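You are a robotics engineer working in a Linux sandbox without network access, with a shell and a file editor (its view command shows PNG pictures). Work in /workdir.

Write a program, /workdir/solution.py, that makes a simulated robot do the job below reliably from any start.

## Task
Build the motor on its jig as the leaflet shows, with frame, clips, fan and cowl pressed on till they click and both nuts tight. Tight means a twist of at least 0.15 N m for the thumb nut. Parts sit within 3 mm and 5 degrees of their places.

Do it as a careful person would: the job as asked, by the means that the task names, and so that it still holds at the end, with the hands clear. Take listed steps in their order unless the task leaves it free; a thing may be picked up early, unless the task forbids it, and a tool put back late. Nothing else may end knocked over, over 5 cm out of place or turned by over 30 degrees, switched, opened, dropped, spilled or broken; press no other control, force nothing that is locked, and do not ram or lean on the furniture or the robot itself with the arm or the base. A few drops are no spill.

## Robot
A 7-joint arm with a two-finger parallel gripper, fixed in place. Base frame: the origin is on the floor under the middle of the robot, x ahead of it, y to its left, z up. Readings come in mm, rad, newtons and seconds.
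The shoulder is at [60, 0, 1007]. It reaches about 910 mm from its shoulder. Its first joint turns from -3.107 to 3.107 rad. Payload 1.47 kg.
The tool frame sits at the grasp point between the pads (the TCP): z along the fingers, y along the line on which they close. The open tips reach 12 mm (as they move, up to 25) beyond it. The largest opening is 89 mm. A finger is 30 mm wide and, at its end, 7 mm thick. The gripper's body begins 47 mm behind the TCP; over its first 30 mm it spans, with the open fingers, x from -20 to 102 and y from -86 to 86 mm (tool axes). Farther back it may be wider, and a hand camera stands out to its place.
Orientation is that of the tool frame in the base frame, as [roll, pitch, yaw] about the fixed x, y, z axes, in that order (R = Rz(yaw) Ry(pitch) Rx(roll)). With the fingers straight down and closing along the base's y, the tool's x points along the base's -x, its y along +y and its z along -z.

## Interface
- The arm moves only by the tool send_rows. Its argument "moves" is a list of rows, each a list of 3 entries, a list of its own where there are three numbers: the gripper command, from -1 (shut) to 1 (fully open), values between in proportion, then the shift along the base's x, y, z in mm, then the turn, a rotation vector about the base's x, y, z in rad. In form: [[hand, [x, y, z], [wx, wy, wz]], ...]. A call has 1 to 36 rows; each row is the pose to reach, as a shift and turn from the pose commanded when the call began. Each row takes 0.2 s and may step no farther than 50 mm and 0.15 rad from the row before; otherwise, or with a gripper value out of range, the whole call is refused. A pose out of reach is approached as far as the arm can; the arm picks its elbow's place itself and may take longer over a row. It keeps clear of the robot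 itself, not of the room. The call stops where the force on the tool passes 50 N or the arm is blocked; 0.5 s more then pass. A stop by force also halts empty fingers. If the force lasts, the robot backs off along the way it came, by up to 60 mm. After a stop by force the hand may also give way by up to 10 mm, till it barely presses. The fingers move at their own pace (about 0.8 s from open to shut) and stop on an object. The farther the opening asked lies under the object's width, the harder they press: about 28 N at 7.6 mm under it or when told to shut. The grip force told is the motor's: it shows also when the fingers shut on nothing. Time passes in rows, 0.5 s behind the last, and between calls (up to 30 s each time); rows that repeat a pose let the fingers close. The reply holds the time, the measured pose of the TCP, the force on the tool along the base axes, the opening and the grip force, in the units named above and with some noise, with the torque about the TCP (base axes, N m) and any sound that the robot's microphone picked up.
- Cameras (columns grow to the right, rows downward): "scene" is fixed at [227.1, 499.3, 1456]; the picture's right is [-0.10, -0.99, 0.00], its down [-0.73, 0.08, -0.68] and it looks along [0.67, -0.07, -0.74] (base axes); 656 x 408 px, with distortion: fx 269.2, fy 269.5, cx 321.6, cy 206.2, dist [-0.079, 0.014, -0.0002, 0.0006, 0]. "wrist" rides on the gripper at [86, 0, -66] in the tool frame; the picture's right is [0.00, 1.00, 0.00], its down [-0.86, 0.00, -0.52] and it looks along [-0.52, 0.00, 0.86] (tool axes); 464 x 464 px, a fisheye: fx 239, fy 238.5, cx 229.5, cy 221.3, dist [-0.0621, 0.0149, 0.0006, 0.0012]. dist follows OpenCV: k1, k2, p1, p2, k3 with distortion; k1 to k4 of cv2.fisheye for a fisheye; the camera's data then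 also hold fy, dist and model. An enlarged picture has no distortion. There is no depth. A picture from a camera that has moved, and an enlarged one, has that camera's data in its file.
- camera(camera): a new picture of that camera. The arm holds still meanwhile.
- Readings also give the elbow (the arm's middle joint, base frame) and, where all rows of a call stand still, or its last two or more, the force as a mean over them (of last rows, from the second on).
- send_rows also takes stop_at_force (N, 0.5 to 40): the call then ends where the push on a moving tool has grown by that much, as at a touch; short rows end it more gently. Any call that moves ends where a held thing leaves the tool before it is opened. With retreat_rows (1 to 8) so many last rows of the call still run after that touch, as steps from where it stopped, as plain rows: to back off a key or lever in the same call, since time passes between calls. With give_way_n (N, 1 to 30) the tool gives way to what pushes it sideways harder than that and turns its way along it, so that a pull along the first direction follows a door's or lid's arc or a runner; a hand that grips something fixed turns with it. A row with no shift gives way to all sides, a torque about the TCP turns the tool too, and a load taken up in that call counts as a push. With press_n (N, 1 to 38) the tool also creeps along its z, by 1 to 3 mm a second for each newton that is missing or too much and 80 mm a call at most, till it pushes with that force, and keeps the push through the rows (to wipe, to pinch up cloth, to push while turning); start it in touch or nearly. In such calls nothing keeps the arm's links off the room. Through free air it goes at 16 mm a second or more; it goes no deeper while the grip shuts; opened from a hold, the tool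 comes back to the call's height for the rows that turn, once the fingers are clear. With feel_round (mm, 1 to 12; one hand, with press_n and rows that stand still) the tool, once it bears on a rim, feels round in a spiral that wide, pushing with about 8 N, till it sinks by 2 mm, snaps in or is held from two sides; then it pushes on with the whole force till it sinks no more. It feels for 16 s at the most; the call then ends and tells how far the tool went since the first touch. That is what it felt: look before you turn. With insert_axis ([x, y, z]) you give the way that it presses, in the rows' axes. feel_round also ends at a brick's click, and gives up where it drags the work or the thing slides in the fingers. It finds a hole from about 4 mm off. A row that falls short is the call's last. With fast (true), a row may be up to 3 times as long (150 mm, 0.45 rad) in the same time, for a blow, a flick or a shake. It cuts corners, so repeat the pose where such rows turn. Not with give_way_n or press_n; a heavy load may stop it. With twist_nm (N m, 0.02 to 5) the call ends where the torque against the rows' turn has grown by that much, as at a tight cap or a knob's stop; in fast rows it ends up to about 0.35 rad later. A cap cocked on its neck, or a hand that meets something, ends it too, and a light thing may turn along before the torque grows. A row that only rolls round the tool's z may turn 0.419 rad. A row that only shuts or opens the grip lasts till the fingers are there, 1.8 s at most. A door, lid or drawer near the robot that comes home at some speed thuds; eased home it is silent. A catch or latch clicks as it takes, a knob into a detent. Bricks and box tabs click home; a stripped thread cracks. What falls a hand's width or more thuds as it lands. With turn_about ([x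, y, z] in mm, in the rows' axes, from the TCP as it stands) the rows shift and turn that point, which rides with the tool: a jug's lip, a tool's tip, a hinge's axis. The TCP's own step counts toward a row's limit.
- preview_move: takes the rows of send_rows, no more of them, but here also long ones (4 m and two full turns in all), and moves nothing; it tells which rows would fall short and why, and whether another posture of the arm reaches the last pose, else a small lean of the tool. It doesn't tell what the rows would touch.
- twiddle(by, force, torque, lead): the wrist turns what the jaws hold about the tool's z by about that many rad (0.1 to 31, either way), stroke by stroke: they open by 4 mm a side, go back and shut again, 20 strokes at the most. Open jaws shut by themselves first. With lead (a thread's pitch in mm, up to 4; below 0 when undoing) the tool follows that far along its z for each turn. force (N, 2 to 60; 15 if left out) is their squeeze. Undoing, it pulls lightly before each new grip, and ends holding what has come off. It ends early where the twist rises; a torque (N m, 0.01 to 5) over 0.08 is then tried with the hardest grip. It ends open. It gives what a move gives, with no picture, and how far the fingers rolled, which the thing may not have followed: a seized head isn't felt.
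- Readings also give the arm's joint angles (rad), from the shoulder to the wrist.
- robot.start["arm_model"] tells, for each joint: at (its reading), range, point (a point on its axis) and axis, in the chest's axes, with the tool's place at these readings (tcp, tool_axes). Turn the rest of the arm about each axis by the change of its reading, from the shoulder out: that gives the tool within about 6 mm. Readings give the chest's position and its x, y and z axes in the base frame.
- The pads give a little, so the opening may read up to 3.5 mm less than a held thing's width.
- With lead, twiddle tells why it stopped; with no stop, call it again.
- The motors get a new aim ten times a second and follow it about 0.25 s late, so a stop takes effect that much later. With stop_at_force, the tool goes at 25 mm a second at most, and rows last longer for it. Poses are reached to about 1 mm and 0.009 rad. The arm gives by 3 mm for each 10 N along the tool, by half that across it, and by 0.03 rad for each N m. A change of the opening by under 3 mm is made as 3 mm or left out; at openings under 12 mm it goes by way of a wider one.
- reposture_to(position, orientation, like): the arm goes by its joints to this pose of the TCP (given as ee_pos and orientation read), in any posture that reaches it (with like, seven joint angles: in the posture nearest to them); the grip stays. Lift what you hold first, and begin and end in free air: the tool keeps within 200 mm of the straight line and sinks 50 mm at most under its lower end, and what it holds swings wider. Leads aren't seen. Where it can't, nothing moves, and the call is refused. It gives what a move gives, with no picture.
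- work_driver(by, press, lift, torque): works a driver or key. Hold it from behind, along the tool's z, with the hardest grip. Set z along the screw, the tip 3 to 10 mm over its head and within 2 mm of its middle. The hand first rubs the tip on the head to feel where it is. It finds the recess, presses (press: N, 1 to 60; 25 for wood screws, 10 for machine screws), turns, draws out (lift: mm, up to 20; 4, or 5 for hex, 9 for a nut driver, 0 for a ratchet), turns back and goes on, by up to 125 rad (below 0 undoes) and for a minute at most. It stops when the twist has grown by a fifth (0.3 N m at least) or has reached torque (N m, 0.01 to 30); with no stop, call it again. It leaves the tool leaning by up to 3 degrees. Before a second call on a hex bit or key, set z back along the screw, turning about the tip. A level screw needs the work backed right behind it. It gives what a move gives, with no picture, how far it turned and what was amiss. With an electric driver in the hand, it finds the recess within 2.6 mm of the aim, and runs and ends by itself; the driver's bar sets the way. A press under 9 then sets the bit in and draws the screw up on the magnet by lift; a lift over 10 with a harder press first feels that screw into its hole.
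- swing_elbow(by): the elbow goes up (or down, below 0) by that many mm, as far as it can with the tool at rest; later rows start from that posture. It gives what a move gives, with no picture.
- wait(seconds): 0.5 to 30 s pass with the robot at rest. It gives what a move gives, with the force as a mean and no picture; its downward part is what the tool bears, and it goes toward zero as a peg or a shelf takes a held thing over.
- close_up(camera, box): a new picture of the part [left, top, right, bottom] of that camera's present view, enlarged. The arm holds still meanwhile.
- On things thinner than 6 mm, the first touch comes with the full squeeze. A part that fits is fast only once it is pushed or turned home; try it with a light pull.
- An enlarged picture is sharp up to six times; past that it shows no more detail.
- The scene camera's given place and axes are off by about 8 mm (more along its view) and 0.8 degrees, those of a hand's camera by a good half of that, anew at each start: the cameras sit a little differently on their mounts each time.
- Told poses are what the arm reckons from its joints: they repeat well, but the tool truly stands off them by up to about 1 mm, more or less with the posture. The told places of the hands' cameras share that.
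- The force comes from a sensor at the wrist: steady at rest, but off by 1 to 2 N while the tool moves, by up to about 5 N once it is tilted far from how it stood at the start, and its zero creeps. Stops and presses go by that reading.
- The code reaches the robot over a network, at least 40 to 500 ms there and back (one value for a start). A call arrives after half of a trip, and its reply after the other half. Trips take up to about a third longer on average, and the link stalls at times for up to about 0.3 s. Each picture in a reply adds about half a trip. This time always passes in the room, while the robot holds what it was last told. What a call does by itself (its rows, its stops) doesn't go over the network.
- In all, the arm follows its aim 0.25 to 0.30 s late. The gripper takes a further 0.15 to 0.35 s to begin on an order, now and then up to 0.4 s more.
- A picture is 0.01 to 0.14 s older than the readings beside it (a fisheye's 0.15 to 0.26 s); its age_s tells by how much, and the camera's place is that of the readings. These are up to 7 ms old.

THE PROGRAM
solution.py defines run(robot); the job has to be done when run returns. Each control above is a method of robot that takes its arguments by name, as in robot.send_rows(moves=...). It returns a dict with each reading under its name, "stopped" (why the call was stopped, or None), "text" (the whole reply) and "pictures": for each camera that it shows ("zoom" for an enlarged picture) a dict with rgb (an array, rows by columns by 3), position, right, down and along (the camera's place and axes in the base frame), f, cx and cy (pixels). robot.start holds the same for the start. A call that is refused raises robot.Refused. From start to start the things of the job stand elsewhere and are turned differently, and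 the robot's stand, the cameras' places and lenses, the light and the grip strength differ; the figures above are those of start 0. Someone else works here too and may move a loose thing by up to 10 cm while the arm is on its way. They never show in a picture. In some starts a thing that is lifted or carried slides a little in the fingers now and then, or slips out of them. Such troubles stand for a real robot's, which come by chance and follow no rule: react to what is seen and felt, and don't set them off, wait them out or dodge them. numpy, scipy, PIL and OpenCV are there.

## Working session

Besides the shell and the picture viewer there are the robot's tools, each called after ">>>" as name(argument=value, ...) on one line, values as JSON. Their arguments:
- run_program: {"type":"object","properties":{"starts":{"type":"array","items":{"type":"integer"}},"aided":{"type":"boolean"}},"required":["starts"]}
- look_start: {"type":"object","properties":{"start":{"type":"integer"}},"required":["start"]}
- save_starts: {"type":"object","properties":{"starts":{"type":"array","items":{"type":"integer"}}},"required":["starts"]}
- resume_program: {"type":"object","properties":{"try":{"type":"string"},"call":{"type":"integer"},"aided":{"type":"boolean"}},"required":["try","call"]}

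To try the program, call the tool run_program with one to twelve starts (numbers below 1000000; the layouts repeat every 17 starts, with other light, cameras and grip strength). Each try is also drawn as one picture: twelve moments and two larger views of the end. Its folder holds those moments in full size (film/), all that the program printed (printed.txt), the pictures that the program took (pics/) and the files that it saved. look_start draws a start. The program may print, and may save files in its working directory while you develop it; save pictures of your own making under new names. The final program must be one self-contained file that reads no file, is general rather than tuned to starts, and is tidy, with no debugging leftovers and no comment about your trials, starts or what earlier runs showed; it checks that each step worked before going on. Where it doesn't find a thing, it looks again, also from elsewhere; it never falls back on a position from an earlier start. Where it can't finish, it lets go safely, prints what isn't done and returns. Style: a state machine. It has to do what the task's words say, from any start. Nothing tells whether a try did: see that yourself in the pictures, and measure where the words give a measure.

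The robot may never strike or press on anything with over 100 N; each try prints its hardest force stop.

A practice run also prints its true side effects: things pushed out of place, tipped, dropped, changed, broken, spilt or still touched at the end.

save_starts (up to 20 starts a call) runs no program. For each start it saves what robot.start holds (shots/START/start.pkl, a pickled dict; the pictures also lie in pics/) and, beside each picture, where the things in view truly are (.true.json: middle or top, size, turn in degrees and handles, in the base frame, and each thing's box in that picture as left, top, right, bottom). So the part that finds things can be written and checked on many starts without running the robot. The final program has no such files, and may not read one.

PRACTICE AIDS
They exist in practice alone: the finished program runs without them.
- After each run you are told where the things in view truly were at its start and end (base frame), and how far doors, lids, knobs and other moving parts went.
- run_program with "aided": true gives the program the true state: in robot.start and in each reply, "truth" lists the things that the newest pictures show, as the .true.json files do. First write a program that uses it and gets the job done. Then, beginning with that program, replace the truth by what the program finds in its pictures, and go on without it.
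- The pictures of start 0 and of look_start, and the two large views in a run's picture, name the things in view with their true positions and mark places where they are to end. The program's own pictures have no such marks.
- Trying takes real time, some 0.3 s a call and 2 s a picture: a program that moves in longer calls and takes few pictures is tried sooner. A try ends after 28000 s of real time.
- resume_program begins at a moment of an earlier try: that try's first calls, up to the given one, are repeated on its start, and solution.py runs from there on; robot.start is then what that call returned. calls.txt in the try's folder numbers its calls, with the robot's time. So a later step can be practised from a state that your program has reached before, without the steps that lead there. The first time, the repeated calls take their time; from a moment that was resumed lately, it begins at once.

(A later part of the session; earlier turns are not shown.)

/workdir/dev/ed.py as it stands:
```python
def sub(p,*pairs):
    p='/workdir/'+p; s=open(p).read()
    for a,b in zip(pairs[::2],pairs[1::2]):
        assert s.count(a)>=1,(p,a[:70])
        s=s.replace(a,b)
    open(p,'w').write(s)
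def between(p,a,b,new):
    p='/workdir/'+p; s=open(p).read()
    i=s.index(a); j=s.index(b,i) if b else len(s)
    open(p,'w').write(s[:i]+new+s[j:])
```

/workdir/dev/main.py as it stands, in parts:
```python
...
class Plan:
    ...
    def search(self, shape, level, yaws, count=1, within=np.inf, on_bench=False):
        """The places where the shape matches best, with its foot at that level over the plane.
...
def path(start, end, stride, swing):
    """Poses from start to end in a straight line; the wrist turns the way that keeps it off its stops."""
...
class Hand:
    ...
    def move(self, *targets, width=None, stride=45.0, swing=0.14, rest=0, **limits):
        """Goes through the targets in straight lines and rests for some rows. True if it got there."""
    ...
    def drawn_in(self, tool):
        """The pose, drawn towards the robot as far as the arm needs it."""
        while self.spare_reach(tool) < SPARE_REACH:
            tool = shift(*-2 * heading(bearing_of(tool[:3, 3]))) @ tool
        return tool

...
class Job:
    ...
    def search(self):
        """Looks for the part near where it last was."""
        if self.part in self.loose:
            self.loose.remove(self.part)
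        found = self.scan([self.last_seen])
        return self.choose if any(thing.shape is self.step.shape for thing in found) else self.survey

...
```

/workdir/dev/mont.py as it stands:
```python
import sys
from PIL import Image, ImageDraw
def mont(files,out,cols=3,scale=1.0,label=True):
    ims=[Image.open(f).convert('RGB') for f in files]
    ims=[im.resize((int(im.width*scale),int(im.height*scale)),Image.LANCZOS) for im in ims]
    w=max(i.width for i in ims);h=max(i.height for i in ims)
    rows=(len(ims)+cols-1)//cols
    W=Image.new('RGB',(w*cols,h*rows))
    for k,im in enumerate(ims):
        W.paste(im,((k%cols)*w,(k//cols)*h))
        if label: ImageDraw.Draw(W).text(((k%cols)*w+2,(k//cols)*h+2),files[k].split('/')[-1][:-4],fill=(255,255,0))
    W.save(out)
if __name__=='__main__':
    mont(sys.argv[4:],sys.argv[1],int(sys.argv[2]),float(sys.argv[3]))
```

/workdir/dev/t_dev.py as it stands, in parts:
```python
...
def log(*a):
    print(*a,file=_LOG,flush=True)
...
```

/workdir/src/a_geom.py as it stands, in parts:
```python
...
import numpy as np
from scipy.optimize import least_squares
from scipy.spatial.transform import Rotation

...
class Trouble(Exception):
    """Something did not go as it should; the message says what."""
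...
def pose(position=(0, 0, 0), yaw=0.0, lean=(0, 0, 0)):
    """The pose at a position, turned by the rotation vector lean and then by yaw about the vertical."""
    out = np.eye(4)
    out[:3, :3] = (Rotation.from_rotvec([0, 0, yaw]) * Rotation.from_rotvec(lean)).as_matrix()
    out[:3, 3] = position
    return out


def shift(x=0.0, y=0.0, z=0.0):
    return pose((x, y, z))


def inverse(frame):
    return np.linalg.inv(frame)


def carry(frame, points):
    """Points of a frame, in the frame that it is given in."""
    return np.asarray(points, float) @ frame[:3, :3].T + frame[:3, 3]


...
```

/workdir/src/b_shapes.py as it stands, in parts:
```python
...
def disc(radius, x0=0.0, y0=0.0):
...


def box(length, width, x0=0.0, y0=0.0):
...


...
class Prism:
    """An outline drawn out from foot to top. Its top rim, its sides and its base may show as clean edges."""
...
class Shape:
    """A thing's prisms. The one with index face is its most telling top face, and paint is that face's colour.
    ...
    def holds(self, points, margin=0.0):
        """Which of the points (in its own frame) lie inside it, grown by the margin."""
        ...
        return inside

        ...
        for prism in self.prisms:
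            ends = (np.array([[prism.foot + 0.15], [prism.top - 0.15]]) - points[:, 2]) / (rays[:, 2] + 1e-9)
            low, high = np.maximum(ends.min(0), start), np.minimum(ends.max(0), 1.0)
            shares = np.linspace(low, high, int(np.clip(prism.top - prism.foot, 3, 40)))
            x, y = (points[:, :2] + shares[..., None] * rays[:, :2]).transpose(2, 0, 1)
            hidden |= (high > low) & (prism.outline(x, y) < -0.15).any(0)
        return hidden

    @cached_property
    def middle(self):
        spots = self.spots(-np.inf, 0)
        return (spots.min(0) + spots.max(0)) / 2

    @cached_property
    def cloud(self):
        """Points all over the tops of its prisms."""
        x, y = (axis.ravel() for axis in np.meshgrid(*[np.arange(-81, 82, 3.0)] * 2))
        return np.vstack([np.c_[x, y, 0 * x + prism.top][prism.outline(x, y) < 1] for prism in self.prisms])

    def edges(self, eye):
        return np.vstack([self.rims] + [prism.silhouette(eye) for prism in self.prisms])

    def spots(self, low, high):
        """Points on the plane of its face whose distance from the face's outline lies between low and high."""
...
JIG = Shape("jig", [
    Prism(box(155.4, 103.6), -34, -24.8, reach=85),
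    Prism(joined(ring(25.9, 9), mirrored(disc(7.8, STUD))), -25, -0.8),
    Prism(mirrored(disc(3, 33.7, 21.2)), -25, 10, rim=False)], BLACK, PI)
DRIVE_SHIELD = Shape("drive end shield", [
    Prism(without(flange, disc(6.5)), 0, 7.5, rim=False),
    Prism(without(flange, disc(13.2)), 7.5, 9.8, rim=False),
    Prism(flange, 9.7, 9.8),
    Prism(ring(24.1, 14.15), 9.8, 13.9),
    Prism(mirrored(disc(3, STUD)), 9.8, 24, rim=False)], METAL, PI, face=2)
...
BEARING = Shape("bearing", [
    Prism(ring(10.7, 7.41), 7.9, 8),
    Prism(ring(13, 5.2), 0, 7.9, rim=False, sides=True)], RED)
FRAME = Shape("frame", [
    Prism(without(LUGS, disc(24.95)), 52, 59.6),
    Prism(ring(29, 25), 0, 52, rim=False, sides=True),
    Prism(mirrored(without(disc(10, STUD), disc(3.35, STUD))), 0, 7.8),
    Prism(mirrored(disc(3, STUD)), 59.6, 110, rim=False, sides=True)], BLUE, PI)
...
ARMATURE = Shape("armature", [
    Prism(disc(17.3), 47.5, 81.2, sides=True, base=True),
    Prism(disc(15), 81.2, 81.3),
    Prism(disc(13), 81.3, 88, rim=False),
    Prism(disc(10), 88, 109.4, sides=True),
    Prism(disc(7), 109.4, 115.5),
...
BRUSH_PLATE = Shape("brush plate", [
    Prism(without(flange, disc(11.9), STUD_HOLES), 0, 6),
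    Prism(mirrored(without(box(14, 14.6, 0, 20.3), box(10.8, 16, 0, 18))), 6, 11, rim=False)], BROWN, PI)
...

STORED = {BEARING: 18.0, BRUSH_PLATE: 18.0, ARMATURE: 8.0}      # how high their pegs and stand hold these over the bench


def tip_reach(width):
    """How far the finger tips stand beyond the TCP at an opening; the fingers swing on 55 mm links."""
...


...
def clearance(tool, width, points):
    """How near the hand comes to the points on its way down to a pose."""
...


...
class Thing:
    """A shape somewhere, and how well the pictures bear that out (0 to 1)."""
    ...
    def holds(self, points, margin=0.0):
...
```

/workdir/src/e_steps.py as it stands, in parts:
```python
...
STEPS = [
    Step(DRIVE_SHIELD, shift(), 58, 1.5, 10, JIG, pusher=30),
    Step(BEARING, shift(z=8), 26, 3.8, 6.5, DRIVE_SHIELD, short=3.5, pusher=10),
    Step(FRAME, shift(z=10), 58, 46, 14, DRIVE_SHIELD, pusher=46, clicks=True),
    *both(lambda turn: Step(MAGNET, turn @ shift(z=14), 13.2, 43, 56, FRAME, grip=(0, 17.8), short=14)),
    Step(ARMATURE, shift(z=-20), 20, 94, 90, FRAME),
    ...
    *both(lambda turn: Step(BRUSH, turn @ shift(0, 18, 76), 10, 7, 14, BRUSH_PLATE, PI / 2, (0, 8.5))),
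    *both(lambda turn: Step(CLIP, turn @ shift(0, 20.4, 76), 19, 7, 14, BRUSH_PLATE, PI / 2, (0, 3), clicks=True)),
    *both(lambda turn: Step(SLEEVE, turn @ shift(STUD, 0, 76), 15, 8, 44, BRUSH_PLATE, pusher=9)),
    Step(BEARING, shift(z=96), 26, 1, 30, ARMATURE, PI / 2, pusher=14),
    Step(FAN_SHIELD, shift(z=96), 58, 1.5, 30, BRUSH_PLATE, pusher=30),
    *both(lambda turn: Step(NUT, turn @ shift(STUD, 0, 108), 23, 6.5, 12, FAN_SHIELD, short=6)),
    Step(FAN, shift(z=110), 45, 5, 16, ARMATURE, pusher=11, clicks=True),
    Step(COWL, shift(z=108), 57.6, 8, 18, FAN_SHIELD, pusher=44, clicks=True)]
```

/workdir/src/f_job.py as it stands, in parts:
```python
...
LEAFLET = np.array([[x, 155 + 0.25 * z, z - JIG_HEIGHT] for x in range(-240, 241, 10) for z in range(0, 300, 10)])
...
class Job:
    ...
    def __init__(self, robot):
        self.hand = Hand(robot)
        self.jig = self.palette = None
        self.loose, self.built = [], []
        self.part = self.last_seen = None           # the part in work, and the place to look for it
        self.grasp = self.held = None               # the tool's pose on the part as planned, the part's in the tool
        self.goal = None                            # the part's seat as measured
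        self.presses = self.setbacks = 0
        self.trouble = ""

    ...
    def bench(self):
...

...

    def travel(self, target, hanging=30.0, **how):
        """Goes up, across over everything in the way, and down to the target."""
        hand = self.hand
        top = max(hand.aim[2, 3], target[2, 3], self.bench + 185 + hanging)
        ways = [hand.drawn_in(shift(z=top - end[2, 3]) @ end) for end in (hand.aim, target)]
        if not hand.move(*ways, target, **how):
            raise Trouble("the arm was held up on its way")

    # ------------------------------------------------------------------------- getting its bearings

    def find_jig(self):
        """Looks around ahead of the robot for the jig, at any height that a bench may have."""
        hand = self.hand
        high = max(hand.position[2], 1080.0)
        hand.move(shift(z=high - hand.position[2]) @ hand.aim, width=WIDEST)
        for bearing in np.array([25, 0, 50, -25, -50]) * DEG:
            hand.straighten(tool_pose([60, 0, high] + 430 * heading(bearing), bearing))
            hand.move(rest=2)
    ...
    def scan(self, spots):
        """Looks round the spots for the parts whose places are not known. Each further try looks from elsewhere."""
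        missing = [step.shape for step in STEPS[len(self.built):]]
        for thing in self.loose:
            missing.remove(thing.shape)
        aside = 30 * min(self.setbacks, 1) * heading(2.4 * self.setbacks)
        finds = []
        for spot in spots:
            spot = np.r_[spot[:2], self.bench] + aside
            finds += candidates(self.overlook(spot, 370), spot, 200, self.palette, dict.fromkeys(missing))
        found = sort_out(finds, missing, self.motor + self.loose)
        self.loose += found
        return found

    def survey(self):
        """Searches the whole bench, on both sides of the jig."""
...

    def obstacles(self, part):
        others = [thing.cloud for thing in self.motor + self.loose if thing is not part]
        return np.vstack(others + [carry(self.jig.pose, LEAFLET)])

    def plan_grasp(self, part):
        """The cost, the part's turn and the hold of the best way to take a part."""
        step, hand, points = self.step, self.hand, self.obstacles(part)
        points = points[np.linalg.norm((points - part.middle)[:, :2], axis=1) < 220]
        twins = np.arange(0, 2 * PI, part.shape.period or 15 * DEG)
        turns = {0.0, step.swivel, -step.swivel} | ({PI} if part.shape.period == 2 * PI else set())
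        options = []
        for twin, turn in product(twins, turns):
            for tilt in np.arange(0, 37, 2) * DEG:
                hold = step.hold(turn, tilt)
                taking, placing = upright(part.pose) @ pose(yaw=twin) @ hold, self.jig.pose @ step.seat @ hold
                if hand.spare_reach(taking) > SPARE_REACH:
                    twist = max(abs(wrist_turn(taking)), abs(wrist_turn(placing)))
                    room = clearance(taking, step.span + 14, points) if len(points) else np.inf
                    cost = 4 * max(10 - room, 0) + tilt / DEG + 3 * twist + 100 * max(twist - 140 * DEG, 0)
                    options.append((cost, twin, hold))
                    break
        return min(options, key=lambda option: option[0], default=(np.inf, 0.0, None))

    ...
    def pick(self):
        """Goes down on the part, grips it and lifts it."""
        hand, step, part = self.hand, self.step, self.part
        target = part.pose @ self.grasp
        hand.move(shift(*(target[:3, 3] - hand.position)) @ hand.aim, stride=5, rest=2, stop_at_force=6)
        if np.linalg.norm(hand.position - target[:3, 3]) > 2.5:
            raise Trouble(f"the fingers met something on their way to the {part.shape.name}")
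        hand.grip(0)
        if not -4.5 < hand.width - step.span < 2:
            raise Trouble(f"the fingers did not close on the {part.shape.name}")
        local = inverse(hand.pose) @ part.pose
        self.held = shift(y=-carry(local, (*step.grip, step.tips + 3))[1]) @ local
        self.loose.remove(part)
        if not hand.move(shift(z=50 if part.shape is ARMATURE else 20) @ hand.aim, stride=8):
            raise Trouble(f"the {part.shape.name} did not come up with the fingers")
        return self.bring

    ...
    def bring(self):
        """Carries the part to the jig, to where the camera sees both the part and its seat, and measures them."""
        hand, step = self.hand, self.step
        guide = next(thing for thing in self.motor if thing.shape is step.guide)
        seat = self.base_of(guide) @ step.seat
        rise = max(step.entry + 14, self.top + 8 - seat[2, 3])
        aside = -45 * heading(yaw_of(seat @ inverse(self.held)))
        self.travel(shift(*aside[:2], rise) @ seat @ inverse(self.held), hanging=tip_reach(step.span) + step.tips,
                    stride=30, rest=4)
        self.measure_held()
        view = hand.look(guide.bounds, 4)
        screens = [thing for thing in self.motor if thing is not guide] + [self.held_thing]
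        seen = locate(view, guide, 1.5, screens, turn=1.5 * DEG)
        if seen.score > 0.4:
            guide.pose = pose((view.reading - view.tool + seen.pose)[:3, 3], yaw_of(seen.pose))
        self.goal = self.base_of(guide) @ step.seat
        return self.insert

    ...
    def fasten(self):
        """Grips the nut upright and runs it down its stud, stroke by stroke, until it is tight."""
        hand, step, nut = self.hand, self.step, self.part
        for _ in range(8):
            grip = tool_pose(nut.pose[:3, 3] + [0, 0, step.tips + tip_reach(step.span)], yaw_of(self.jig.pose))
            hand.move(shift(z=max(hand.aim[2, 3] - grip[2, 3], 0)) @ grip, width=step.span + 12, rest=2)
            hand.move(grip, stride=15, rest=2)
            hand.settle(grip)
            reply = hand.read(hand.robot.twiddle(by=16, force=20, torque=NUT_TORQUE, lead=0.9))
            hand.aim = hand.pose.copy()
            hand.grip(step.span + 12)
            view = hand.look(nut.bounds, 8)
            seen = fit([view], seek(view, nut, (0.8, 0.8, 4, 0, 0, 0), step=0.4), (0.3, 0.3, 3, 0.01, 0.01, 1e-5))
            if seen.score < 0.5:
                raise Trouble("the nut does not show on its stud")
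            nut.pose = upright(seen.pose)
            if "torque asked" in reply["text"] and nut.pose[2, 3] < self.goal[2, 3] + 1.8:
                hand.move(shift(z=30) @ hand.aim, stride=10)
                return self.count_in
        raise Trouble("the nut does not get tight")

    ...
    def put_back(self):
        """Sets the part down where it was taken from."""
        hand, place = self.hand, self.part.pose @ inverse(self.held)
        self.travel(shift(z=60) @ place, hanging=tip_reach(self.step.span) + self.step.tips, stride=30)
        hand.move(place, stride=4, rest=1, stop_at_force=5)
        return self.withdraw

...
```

```bash
cd /workdir; for s in 0 3 5; do echo "--- $s"; grep -B4 "SETBACK bring" runs/020_start$s/log.txt | grep -v "^==" | cut -c1-170; done; echo; grep -A3 "== 0 .* pick" runs/020_start1/log.txt | cut -c1-170; python3 dev/mont.py pics/m.png 4 0.6 $(ls runs/020_start3/ov/* | head -4) $(ls runs/020_start5/ov/* | tail -2) $(ls runs/020_start5/ov/* | head -2)
```

```text
--- 0
   #41 2  t111 p[-228.5 -140.2  -10.7] F[-0.5  0.3  0.2] w58.1
   #42 3  t113 p[-228.4 -139.9    9.1] F[ 0.1  0.  -1.1] w58.1
   #43 23  t114 p[-228.3 -140.5  109.5] F[ 0.4  0.6 -0.4] w7.9 stopped in row 4: the held thing left the tool; the commanded pose is now the measured one
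!! SETBACK bring the arm was held up on its way
--
   #365 2  t729 p[ 253.  -110.3   -1.6] F[0.1 1.  0.7] w22.8
   #366 3  t730 p[ 253.1 -109.9   18.1] F[-0.1  0.7 -0.6] w22.8
   #367 21  t732 p[211.8 -92.7 182.1] F[ 0.1  0.8 -0.3] w0.0 heard: thud stopped in row 8: the held thing left the tool; the commanded pose is now the measured one
!! SETBACK bring the arm was held up on its way
--- 3
   #40 2  t100 p[-100.3 -137.7  -11.2] F[-0.1  0.1  0.1] w58.0
   #41 3  t102 p[-100.2 -138.4    8.7] F[-0.2 -0.1 -1.3] w58.0
   #42 20  t105 p[-44.1  -0.5 138.6] F[-0.1  0.1  0.2] w0.0 stopped in row 13: the held thing left the tool; the commanded pose is now the measured one
!! SETBACK bring the arm was held up on its way
--- 5
   #40 2  t108 p[-228.1 -134.9  -11.4] F[-0.5 -0.2  0.4] w58.0
   #41 3  t110 p[-228.4 -134.6    8.7] F[-0.2 -0.4 -1.9] w58.0
   #42 23  t112 p[-228.3 -134.9  115.9] F[-0.1 -0.5 -0.9] w10.8 stopped in row 4: the held thing left the tool; the commanded pose is now the measured one
!! SETBACK bring the arm was held up on its way
--
   #67 2  t162 p[160.5  79.3  13.2] F[-0.3 -0.2 -0.3] w25.6
   #68 3  t163 p[160.5  78.8  32.9] F[-0.3 -0.2 -0.8] w25.6
   #69 20  t166 p[ 32.9  21.3 180.8] F[-0.1 -0.3 -0.3] w0.0 heard: thud stopped in row 10: the held thing left the tool; the commanded pose is now the measured one
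!! SETBACK bring the arm was held up on its way

== 0 drive end shield pick call 38 real 84
   #39 10 {'stop': 6} t100 p[-140.9 -126.6  -11.2] F[-0.2  0.1  0. ] w71.8
   #40 2  t102 p[-140.8 -126.5  -11.1] F[-0.1  0.2  0. ] w58.1
   #41 3  t104 p[-141.  -127.1    9.5] F[-0.3  0.4 -1.3] w58.1
```

View /workdir/pics/m.png

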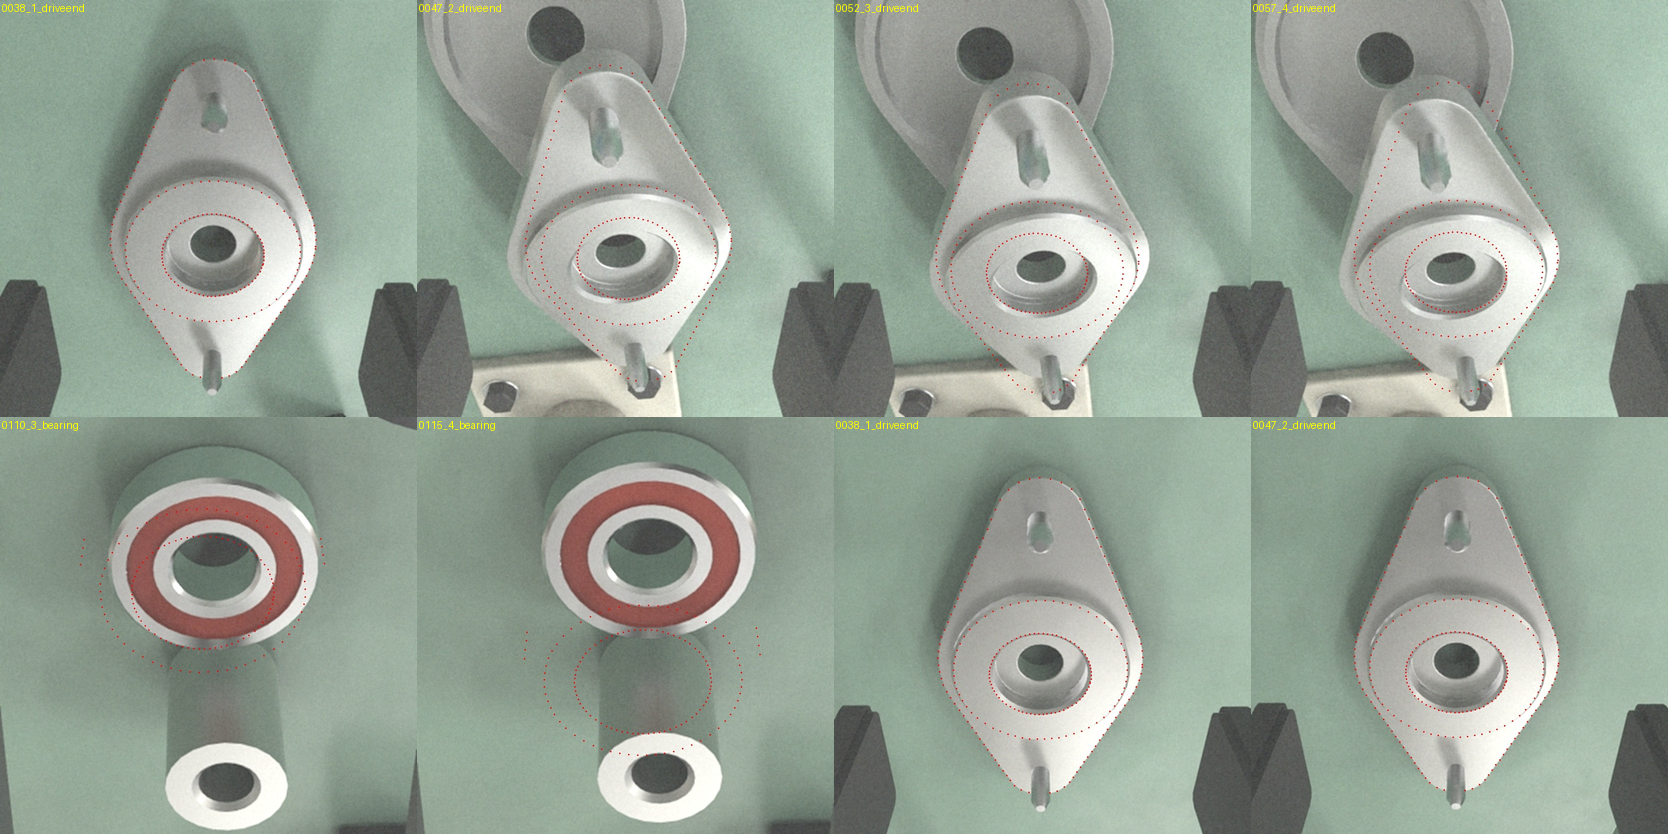

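```bash
cd /workdir; cat > dev/sm.py <<'EOF'
import sys,re,glob
# compact per-step summary of logs
for d in sorted(sum([glob.glob(f'/workdir/runs/{a}*') for a in sys.argv[1:]],[])):
    print('---',d.split('/')[-1]); cur=None; line=''; st=''
    for l in open(d+'/log.txt'):
        m=re.match(r'== (\d+) (.*) (\w+) call (\d+)',l)
        if m:
            st=m[3]
            if st=='choose':
                if line: print(line)
                line=f"{m[1]:>2} {m[2][:7]:7} #{m[4]}"
            elif st in('press','search','survey') and line: line+=' '+st.upper()
            continue
        if not line: continue
        m=re.match(r'   grasp .*wrist (\S+) tilt (\S+) room (\S+)',l)
        if m: line+=f" t{m[2]} r{m[3]}"
        m=re.match(r'   fit \S+ s(\S+) n(\d+) J\[(.*)\] yaw(\S+) up\[(.*)\]',l)
        if m:
            p=[float(x) for x in m[3].split()]; u=[float(x) for x in m[5].split()]
            if st=='approach': line+=f" a{m[1][1:]}"
            if st=='bring': line+=f" b{m[1][1:]}"
            if st=='check': line+=f" | c{m[1][1:]} ({p[0]:.1f},{p[1]:.1f},{p[2]:.1f}) u{max(map(abs,u)):.0f}"
            if st=='fasten': line+=f" z{p[2]:.1f}"
        m=re.match(r'   slip \[(.*)\] \[(.*)\]',l)
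        if m:
            s=[float(x) for x in m[1].split()]; r=[float(x) for x in m[2].split()]
            if max(map(abs,s))>0.9 or max(map(abs,r))>1.5: line+=f" SLID({s[0]:.1f},{s[1]:.1f},{s[2]:.1f};{r[0]:.0f},{r[1]:.0f},{r[2]:.0f})"
        if 'feel' in l:
            m=re.search(r'touch: (\[.*?\])',l); line+=' FEEL'+(m[1].replace(' ','') if m else '')
        if 'heard' in l: line+=' '+re.search(r'heard: (\w+)',l)[1]
        if 'SETBACK' in l: line+=' !!'+l.split()[2]
    print(line)
EOF
python3 dev/sm.py 020_start0 020_start1; grep joints runs/020_start1/log.txt | awk 'NR%3==0'
```

```text
--- 020_start0
 0 drive e #36 t0 r23 a.89 !!bring SEARCH
 0 drive e #46 t0 r22 a.87 b.76 b.71 b.64 | c.80 (-0.3,0.3,0.6) u0
 1 bearing #67 t4 r10 a.98 b.00 b.90 | c.99 (-0.5,0.4,8.8) u0
 2 frame   #86 t0 r24 a.80 b.66 b.68 b.84 PRESS snap | c.76 (-0.3,0.9,10.5) u0
 3 magnet  #109 t0 r9 a.86 b.79 b.78 b.72 | c.92 (-0.1,1.0,14.5) u0
 4 magnet  #132 t0 r-8 a.89 b.78 b.78 b.69 | c.83 (-0.5,0.8,14.1) u0
 5 armatur #152 t0 r53 a.82 b.82 b.82 b.80 | c.68 (-0.6,0.6,-19.5) u0
 6 brush p #170 t28 r18 a.81 b.74 b.75 b.72 | c.71 (-0.5,0.7,69.9) u0
 7 brush   #190 t0 r20 a.86 b.95 b.81 | c.81 (-0.5,18.7,76.3) u0
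 8 brush   #212 t0 r29 a.99 b.97 b.66 | c.78 (-0.8,-17.8,76.4) u0
 9 clip    #233 t0 r27 a.82 b.90 b.77 SLID(-0.1,0.1,0.3;0,2,0) PRESS snap | c.99 (-0.2,21.8,76.5) u0
10 clip    #259 t0 r21 a.77 b.84 b.95 b.68 SLID(0.0,0.1,0.4;0,2,-1) PRESS snap | c.00 (-0.2,-19.2,76.3) u0
11 sleeve  #284 t0 r18 a.97 b.92 b.80 | c.97 (42.4,0.8,76.2) u1
12 sleeve  #304 t0 r41 a.97 b.98 b.69 | c.97 (-43.4,1.1,76.4) u0
13 bearing #322 t12 r14 a.97 b.98 b.94 | c.00 (-0.6,1.0,96.7) u0
14 fan end #340 t0 r30 a.79 b.67 b.66 b.73 | c.75 (0.0,1.2,96.7) u0
15 thumb n #359 t0 r14 a.96 thud !!bring SEARCH
15 thumb n #370 t0 r52 a.96 b.98 b.73 | c.93 (43.0,0.7,114.5) u0 z111.9 z108.8 z108.2
16 thumb n #408 t12 r38 a.92 b.90 b.67 | c.94 (-43.2,1.2,114.5) u0 z111.7 z109.3 z108.6
17 fan     #447 t0 r2 a.00 b.97 b.94 PRESS snap | c.99 (-0.4,0.4,111.0) u0
18 cowl    #471 t0 r66 a.95 b.72 b.64 b.74 PRESS snap | c.77 (-0.5,0.4,107.9) u0
--- 020_start1
 0 drive e #36 t0 r14 a.92 b.88 b.90 | c.92 (0.0,0.2,0.5) u0
 1 bearing #55 t4 r10 a.99 b.00 b.97 | c.99 (-0.2,0.2,8.5) u0
 2 frame   #73 t0 r27 a.87 b.74 b.74 b.89 PRESS snap | c.79 (-0.1,0.2,10.8) u0
 3 magnet  #96 t0 r21 a.91 b.87 b.82 | c.91 (0.1,0.6,14.4) u0
 4 magnet  #117 t0 r59 a.88 b.89 b.80 SLID(-0.0,-0.1,0.2;-0,0,-2) | c.89 (0.2,-0.3,14.7) u1
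 5 armatur #136 t0 r52 a.77 b.76 b.77 b.88 | c.70 (0.2,0.0,-19.6) u0
 6 brush p #156 t26 r18 a.91 b.75 b.76 b.68 | c.72 (-0.3,0.3,70.0) u0
 7 brush   #174 t0 r14 a.92 b.95 b.78 | c.74 (-0.6,18.4,76.9) u0
 8 brush   #194 t0 r45 a.88 b.98 b.75 | c.86 (-0.2,-16.8,76.7) u1
 9 clip    #214 t0 r3 a.97 b.50 b.98 b.82 SLID(-0.1,-0.4,-0.7;-1,3,-1) PRESS snap | c.88 (0.4,21.5,76.6) u0
10 clip    #239 t0 r5 a.00 b.87 b.72 SLID(-0.1,-0.1,0.2;0,2,-1) PRESS snap | c.88 (0.2,-19.4,77.0) u0
11 sleeve  #266 t0 r37 a.00 b.99 b.84 | c.97 (43.0,0.4,76.4) u1
12 sleeve  #284 t0 r37 a.99 b.99 b.83 FEEL[-0.6,-0.7,-42.4] | c.96 (-42.5,1.1,76.9) u0
13 bearing #303 t12 r15 a.97 b.99 b.95 | c.98 (-0.2,0.8,96.3) u0
14 fan end #321 t0 r95 a.78 b.77 b.79 b.76 | c.82 (0.1,1.2,96.9) u0
15 thumb n #342 t0 r13 a.00 b.99 b.71 FEEL[-0.7,-0.5,-5.0] | c.88 (43.5,0.6,115.3) u0 z112.3 z109.5 z108.9
16 thumb n #382 t6 r20 a.00 b.98 b.82 | c.88 (-43.3,1.1,114.6) u0 z111.7 z109.3 z108.4
17 fan     #419 t0 r16 a.00 b.95 b.94 PRESS snap | c.99 (0.4,0.7,110.6) u0
18 cowl    #442 t0 r65 a.95 b.87 b.78 PRESS snap | c.80 (0.6,0.8,108.8) u0
   joints [ 0.78  0.46 -0.22  1.78  0.12  0.91  1.29]
   joints [ 0.81  0.3  -0.25  1.77  0.08  1.08  1.31]
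   joints [ 0.95  0.45 -0.44  1.58  0.2   1.16  1.25]
   joints [ 1.08  0.33 -0.57  1.76  0.2   1.11  1.23]
   joints [ 1.05  0.39 -0.55  1.67  0.22  1.14  1.22]
   joints [ 0.25  0.4   0.31  1.61 -0.13  1.15 -0.53]
```

```bash
cd /workdir; grep -A8 "#42 " runs/020_start3/log.txt | cut -c1-200; ls runs/020_start3 runs/020_start3/film; sed -n 40,48p runs/020_start3/calls.txt
```

```text
   #42 20  t105 p[-44.1  -0.5 138.6] F[-0.1  0.1  0.2] w0.0 stopped in row 13: the held thing left the tool; the commanded pose is now the measured one
!! SETBACK bring the arm was held up on its way
   slip [0. 0. 0.] [ 0.  0. -0.]
== 0 drive end shield recover call 42 real 88
   #43 2  t107 p[-44.   -0.7 138.4] F[0.1 0.1 0. ] w66.5
== 0 drive end shield search call 43 real 89
   #44 16  t111 p[-79.7 -27.5 268.8] F[-0.1 -0.1  0.3] w88.7
fan 0.91 [670. 147.] | fan end 0.86 [489. 404.] | sleeve 0.85 [697. 100.] | sleeve 0.85 [669. -13.] | clip 0.84 [613. 103.] | cowl 0.83 [761.  70.] | thumb n 0.81 [733. -12.] | magnet 0.81 [360. 420.]
== 0 drive end shield choose call 45 real 91
runs/020_start3:
calls.txt
film
film.png
log.txt
ov
pics
printed.txt
solution.py
st
views

runs/020_start3/film:
00_0s.png
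01_14s.png
02_37s.png
03_52s.png
04_72s.png
05_96s.png
06_116s.png
07_131s.png
08_154s.png
09_180s.png
10_217s.png
11_234s.png
40 100.3 s send_rows
41 101.5 s send_rows
42 105.0 s send_rows
43 106.8 s send_rows
44 110.6 s send_rows
45 110.7 s close_up
46 116.5 s send_rows
47 116.6 s close_up
48 118.1 s send_rows
```

View /workdir/runs/020_start3/film.png

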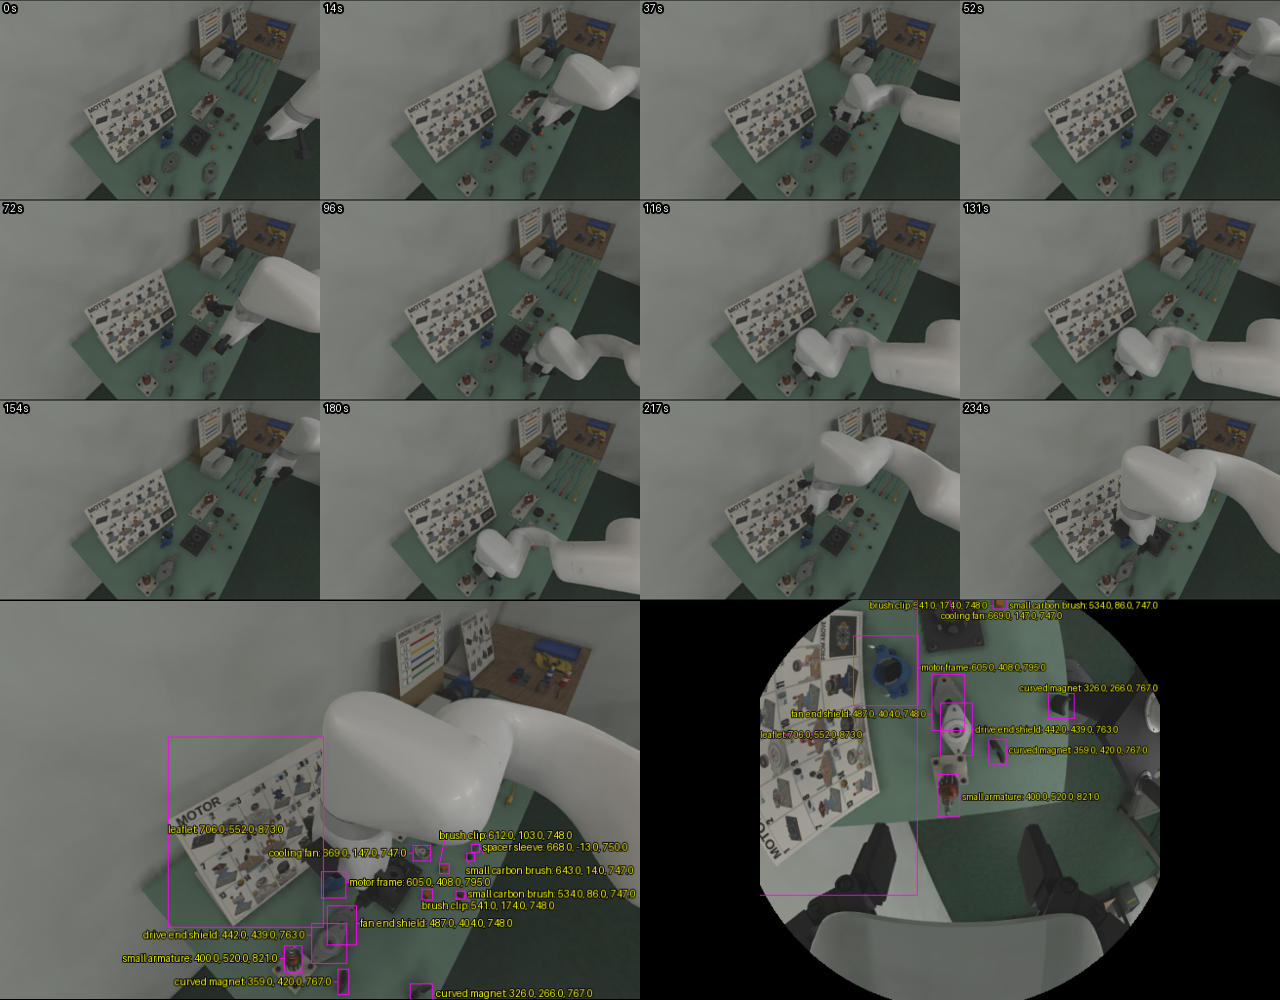

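```bash
cd /workdir/dev; python3 - <<'EOF'
from ed import *
sub('src/e_steps.py','shift(), 58, 1.5, 10','shift(), 58, 1, 10','26, 3.8, 6.5, DRIVE_SHIELD, short=3.5','26, 3, 6.5, DRIVE_SHIELD, short=4.3',
 '13.2, 43, 56, FRAME, grip=(0, 17.8), short=14','13.2, 39, 56, FRAME, grip=(0, 17.8), short=18',
 '19, 7, 14, BRUSH_PLATE','19, 4, 14, BRUSH_PLATE','15, 8, 44','15, 3, 44','58, 1.5, 30','58, 1, 30','23, 6.5, 12','23, 2, 12','45, 5, 16','45, 4, 16','57.6, 8, 18','57.6, 3, 18',
 'turn @ shift(0, 20.4, 76)','turn @ shift(0, 20.5, 76)')
sub('src/b_shapes.py','''STORED = {BEARING: 18.0, BRUSH_PLATE: 18.0, ARMATURE: 8.0}      # how high their pegs and stand hold these over the bench
''','''PEG = Shape("peg", [Prism(disc(12), 0, 27, rim=False), Prism(disc(36), 0, 12, rim=False)])
STAND = Shape("stand", [Prism(disc(17), 0, 45, rim=False), Prism(disc(40), 0, 12, rim=False)])
STORED = {BEARING: 18.0, BRUSH_PLATE: 18.0, ARMATURE: 8.0}      # how high their pegs and stand hold these over the bench
''','Prism(box(155.4, 103.6), -34, -24.8, reach=85)','Prism(box(155.4, 103.6), -34, -25.3, reach=85)','-25, -0.8),','-25.3, -1.3),')
sub('src/f_job.py','''    def travel(self, target, hanging=30.0, **how):
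        """Goes up, across over everything in the way, and down to the target."""
        hand = self.hand
        top = max(hand.aim[2, 3], target[2, 3], self.bench + 185 + hanging)
''','''    def travel(self, target, **how):
        """Goes up, across over everything in the way, and down to the target."""
        hand = self.hand
        top = max(hand.aim[2, 3], target[2, 3], self.bench + 215)
''','''    # ------------------------------------------------------------------------- getting its bearings
''','''    def obstacles(self, but=None):
        """Points on everything that stands on the bench."""
        clouds = [thing.cloud for thing in self.motor + self.loose + self.holders if thing is not but]
        return np.vstack(clouds + [carry(self.jig.pose, LEAFLET)])

    def ferry(self, target):
        """Carries the part gently to the target, and no higher than the things on the way call for."""
        hand, shape, points = self.hand, self.step.shape, self.obstacles()
        hull = carry(self.held, shape.hull)

        def lowest(tool):
            tool = shift(z=self.bench + 28 - carry(tool, hull)[:, 2].min()) @ tool
            near = points[np.linalg.norm(points[:, :2] - tool[:2, 3], axis=1) < 200]
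            outline = carry(tool, hull)
            beneath = near[cKDTree(outline[:, :2]).query(near[:, :2])[0] < 14]
            tool = shift(z=max(beneath[:, 2].max(initial=0) + 8 - outline[:, 2].min(), 0)) @ tool
            while len(near) and clearance(tool, hand.width, near) < 8:
                tool = shift(z=6) @ tool
            return tool[2, 3]

        poses = [hand.aim] + path(hand.aim, target, 16, 0.12)
        heights = maximum_filter1d([lowest(tool) for tool in poses], 3)
        ways = [hand.drawn_in(shift(z=height - tool[2, 3]) @ tool) for tool, height in zip(poses, heights)]
        if not hand.move(*ways, target, stride=20, rest=4):
            raise Trouble(f"the {shape.name} " + ("met something on the way" if self.holding else "slipped out of the fingers"))

    # ------------------------------------------------------------------------- getting its bearings
''','''    def obstacles(self, part):
        others = [thing.cloud for thing in self.motor + self.loose if thing is not part]
        return np.vstack(others + [carry(self.jig.pose, LEAFLET)])

''','','''        self.travel(shift(*aside[:2], rise) @ seat @ inverse(self.held), hanging=tip_reach(step.span) + step.tips,
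                    stride=30, rest=4)
''','''        self.ferry(shift(*aside[:2], rise) @ seat @ inverse(self.held))
''','self.travel(shift(z=60) @ place, hanging=tip_reach(self.step.span) + self.step.tips, stride=30)','self.ferry(shift(z=50) @ place)',
'self.loose, self.built = [], []','self.loose, self.built, self.holders = [], [], []',
'''        self.loose += found
''','''        self.loose += found
        self.holders += [Thing(STAND if thing.shape is ARMATURE else PEG, pose((*thing.pose[:2, 3], self.bench)))
                         for thing in found if thing.shape in STORED]
''','''        if not hand.move(shift(z=50 if part.shape is ARMATURE else 20) @ hand.aim, stride=8):''','''        if not hand.move(shift(z=45 if part.shape is ARMATURE else 15) @ hand.aim, stride=8):''',
'[0, 0, step.tips + tip_reach(step.span)]','[0, 0, 6.5 + tip_reach(step.span)]',
'''    def plan_grasp(self, part):
        """The cost, the part's turn and the hold of the best way to take a part."""
        step, hand, points = self.step, self.hand, self.obstacles(part)
''','''    def plan_grasp(self, part):
        """The cost, the part's turn and the hold of the best way to take a part."""
        step, hand, points = self.step, self.hand, self.obstacles(part)
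        points = points[(points[:, 2] > part.pose[2, 3]) & ~part.holds(points, 3.0)]
''')
sub('src/a_geom.py','from scipy.optimize import least_squares\n','from scipy.ndimage import maximum_filter1d\nfrom scipy.optimize import least_squares\nfrom scipy.spatial import cKDTree\n')
sub('src/b_shapes.py','''    def edges(self, eye):''','''    @cached_property
    def hull(self):
        """Points all over the tops and the feet of its prisms."""
        x, y = (axis.ravel() for axis in np.meshgrid(*[np.arange(-55, 56, 1.5)] * 2))
        return np.vstack([np.c_[x, y, 0 * x + z][prism.outline(x, y) < 0.3]
                          for prism in self.prisms for z in (prism.foot, prism.top)])

    def edges(self, eye):''')
EOF
./build.sh t_dev.py
```

```text
(no output)
```

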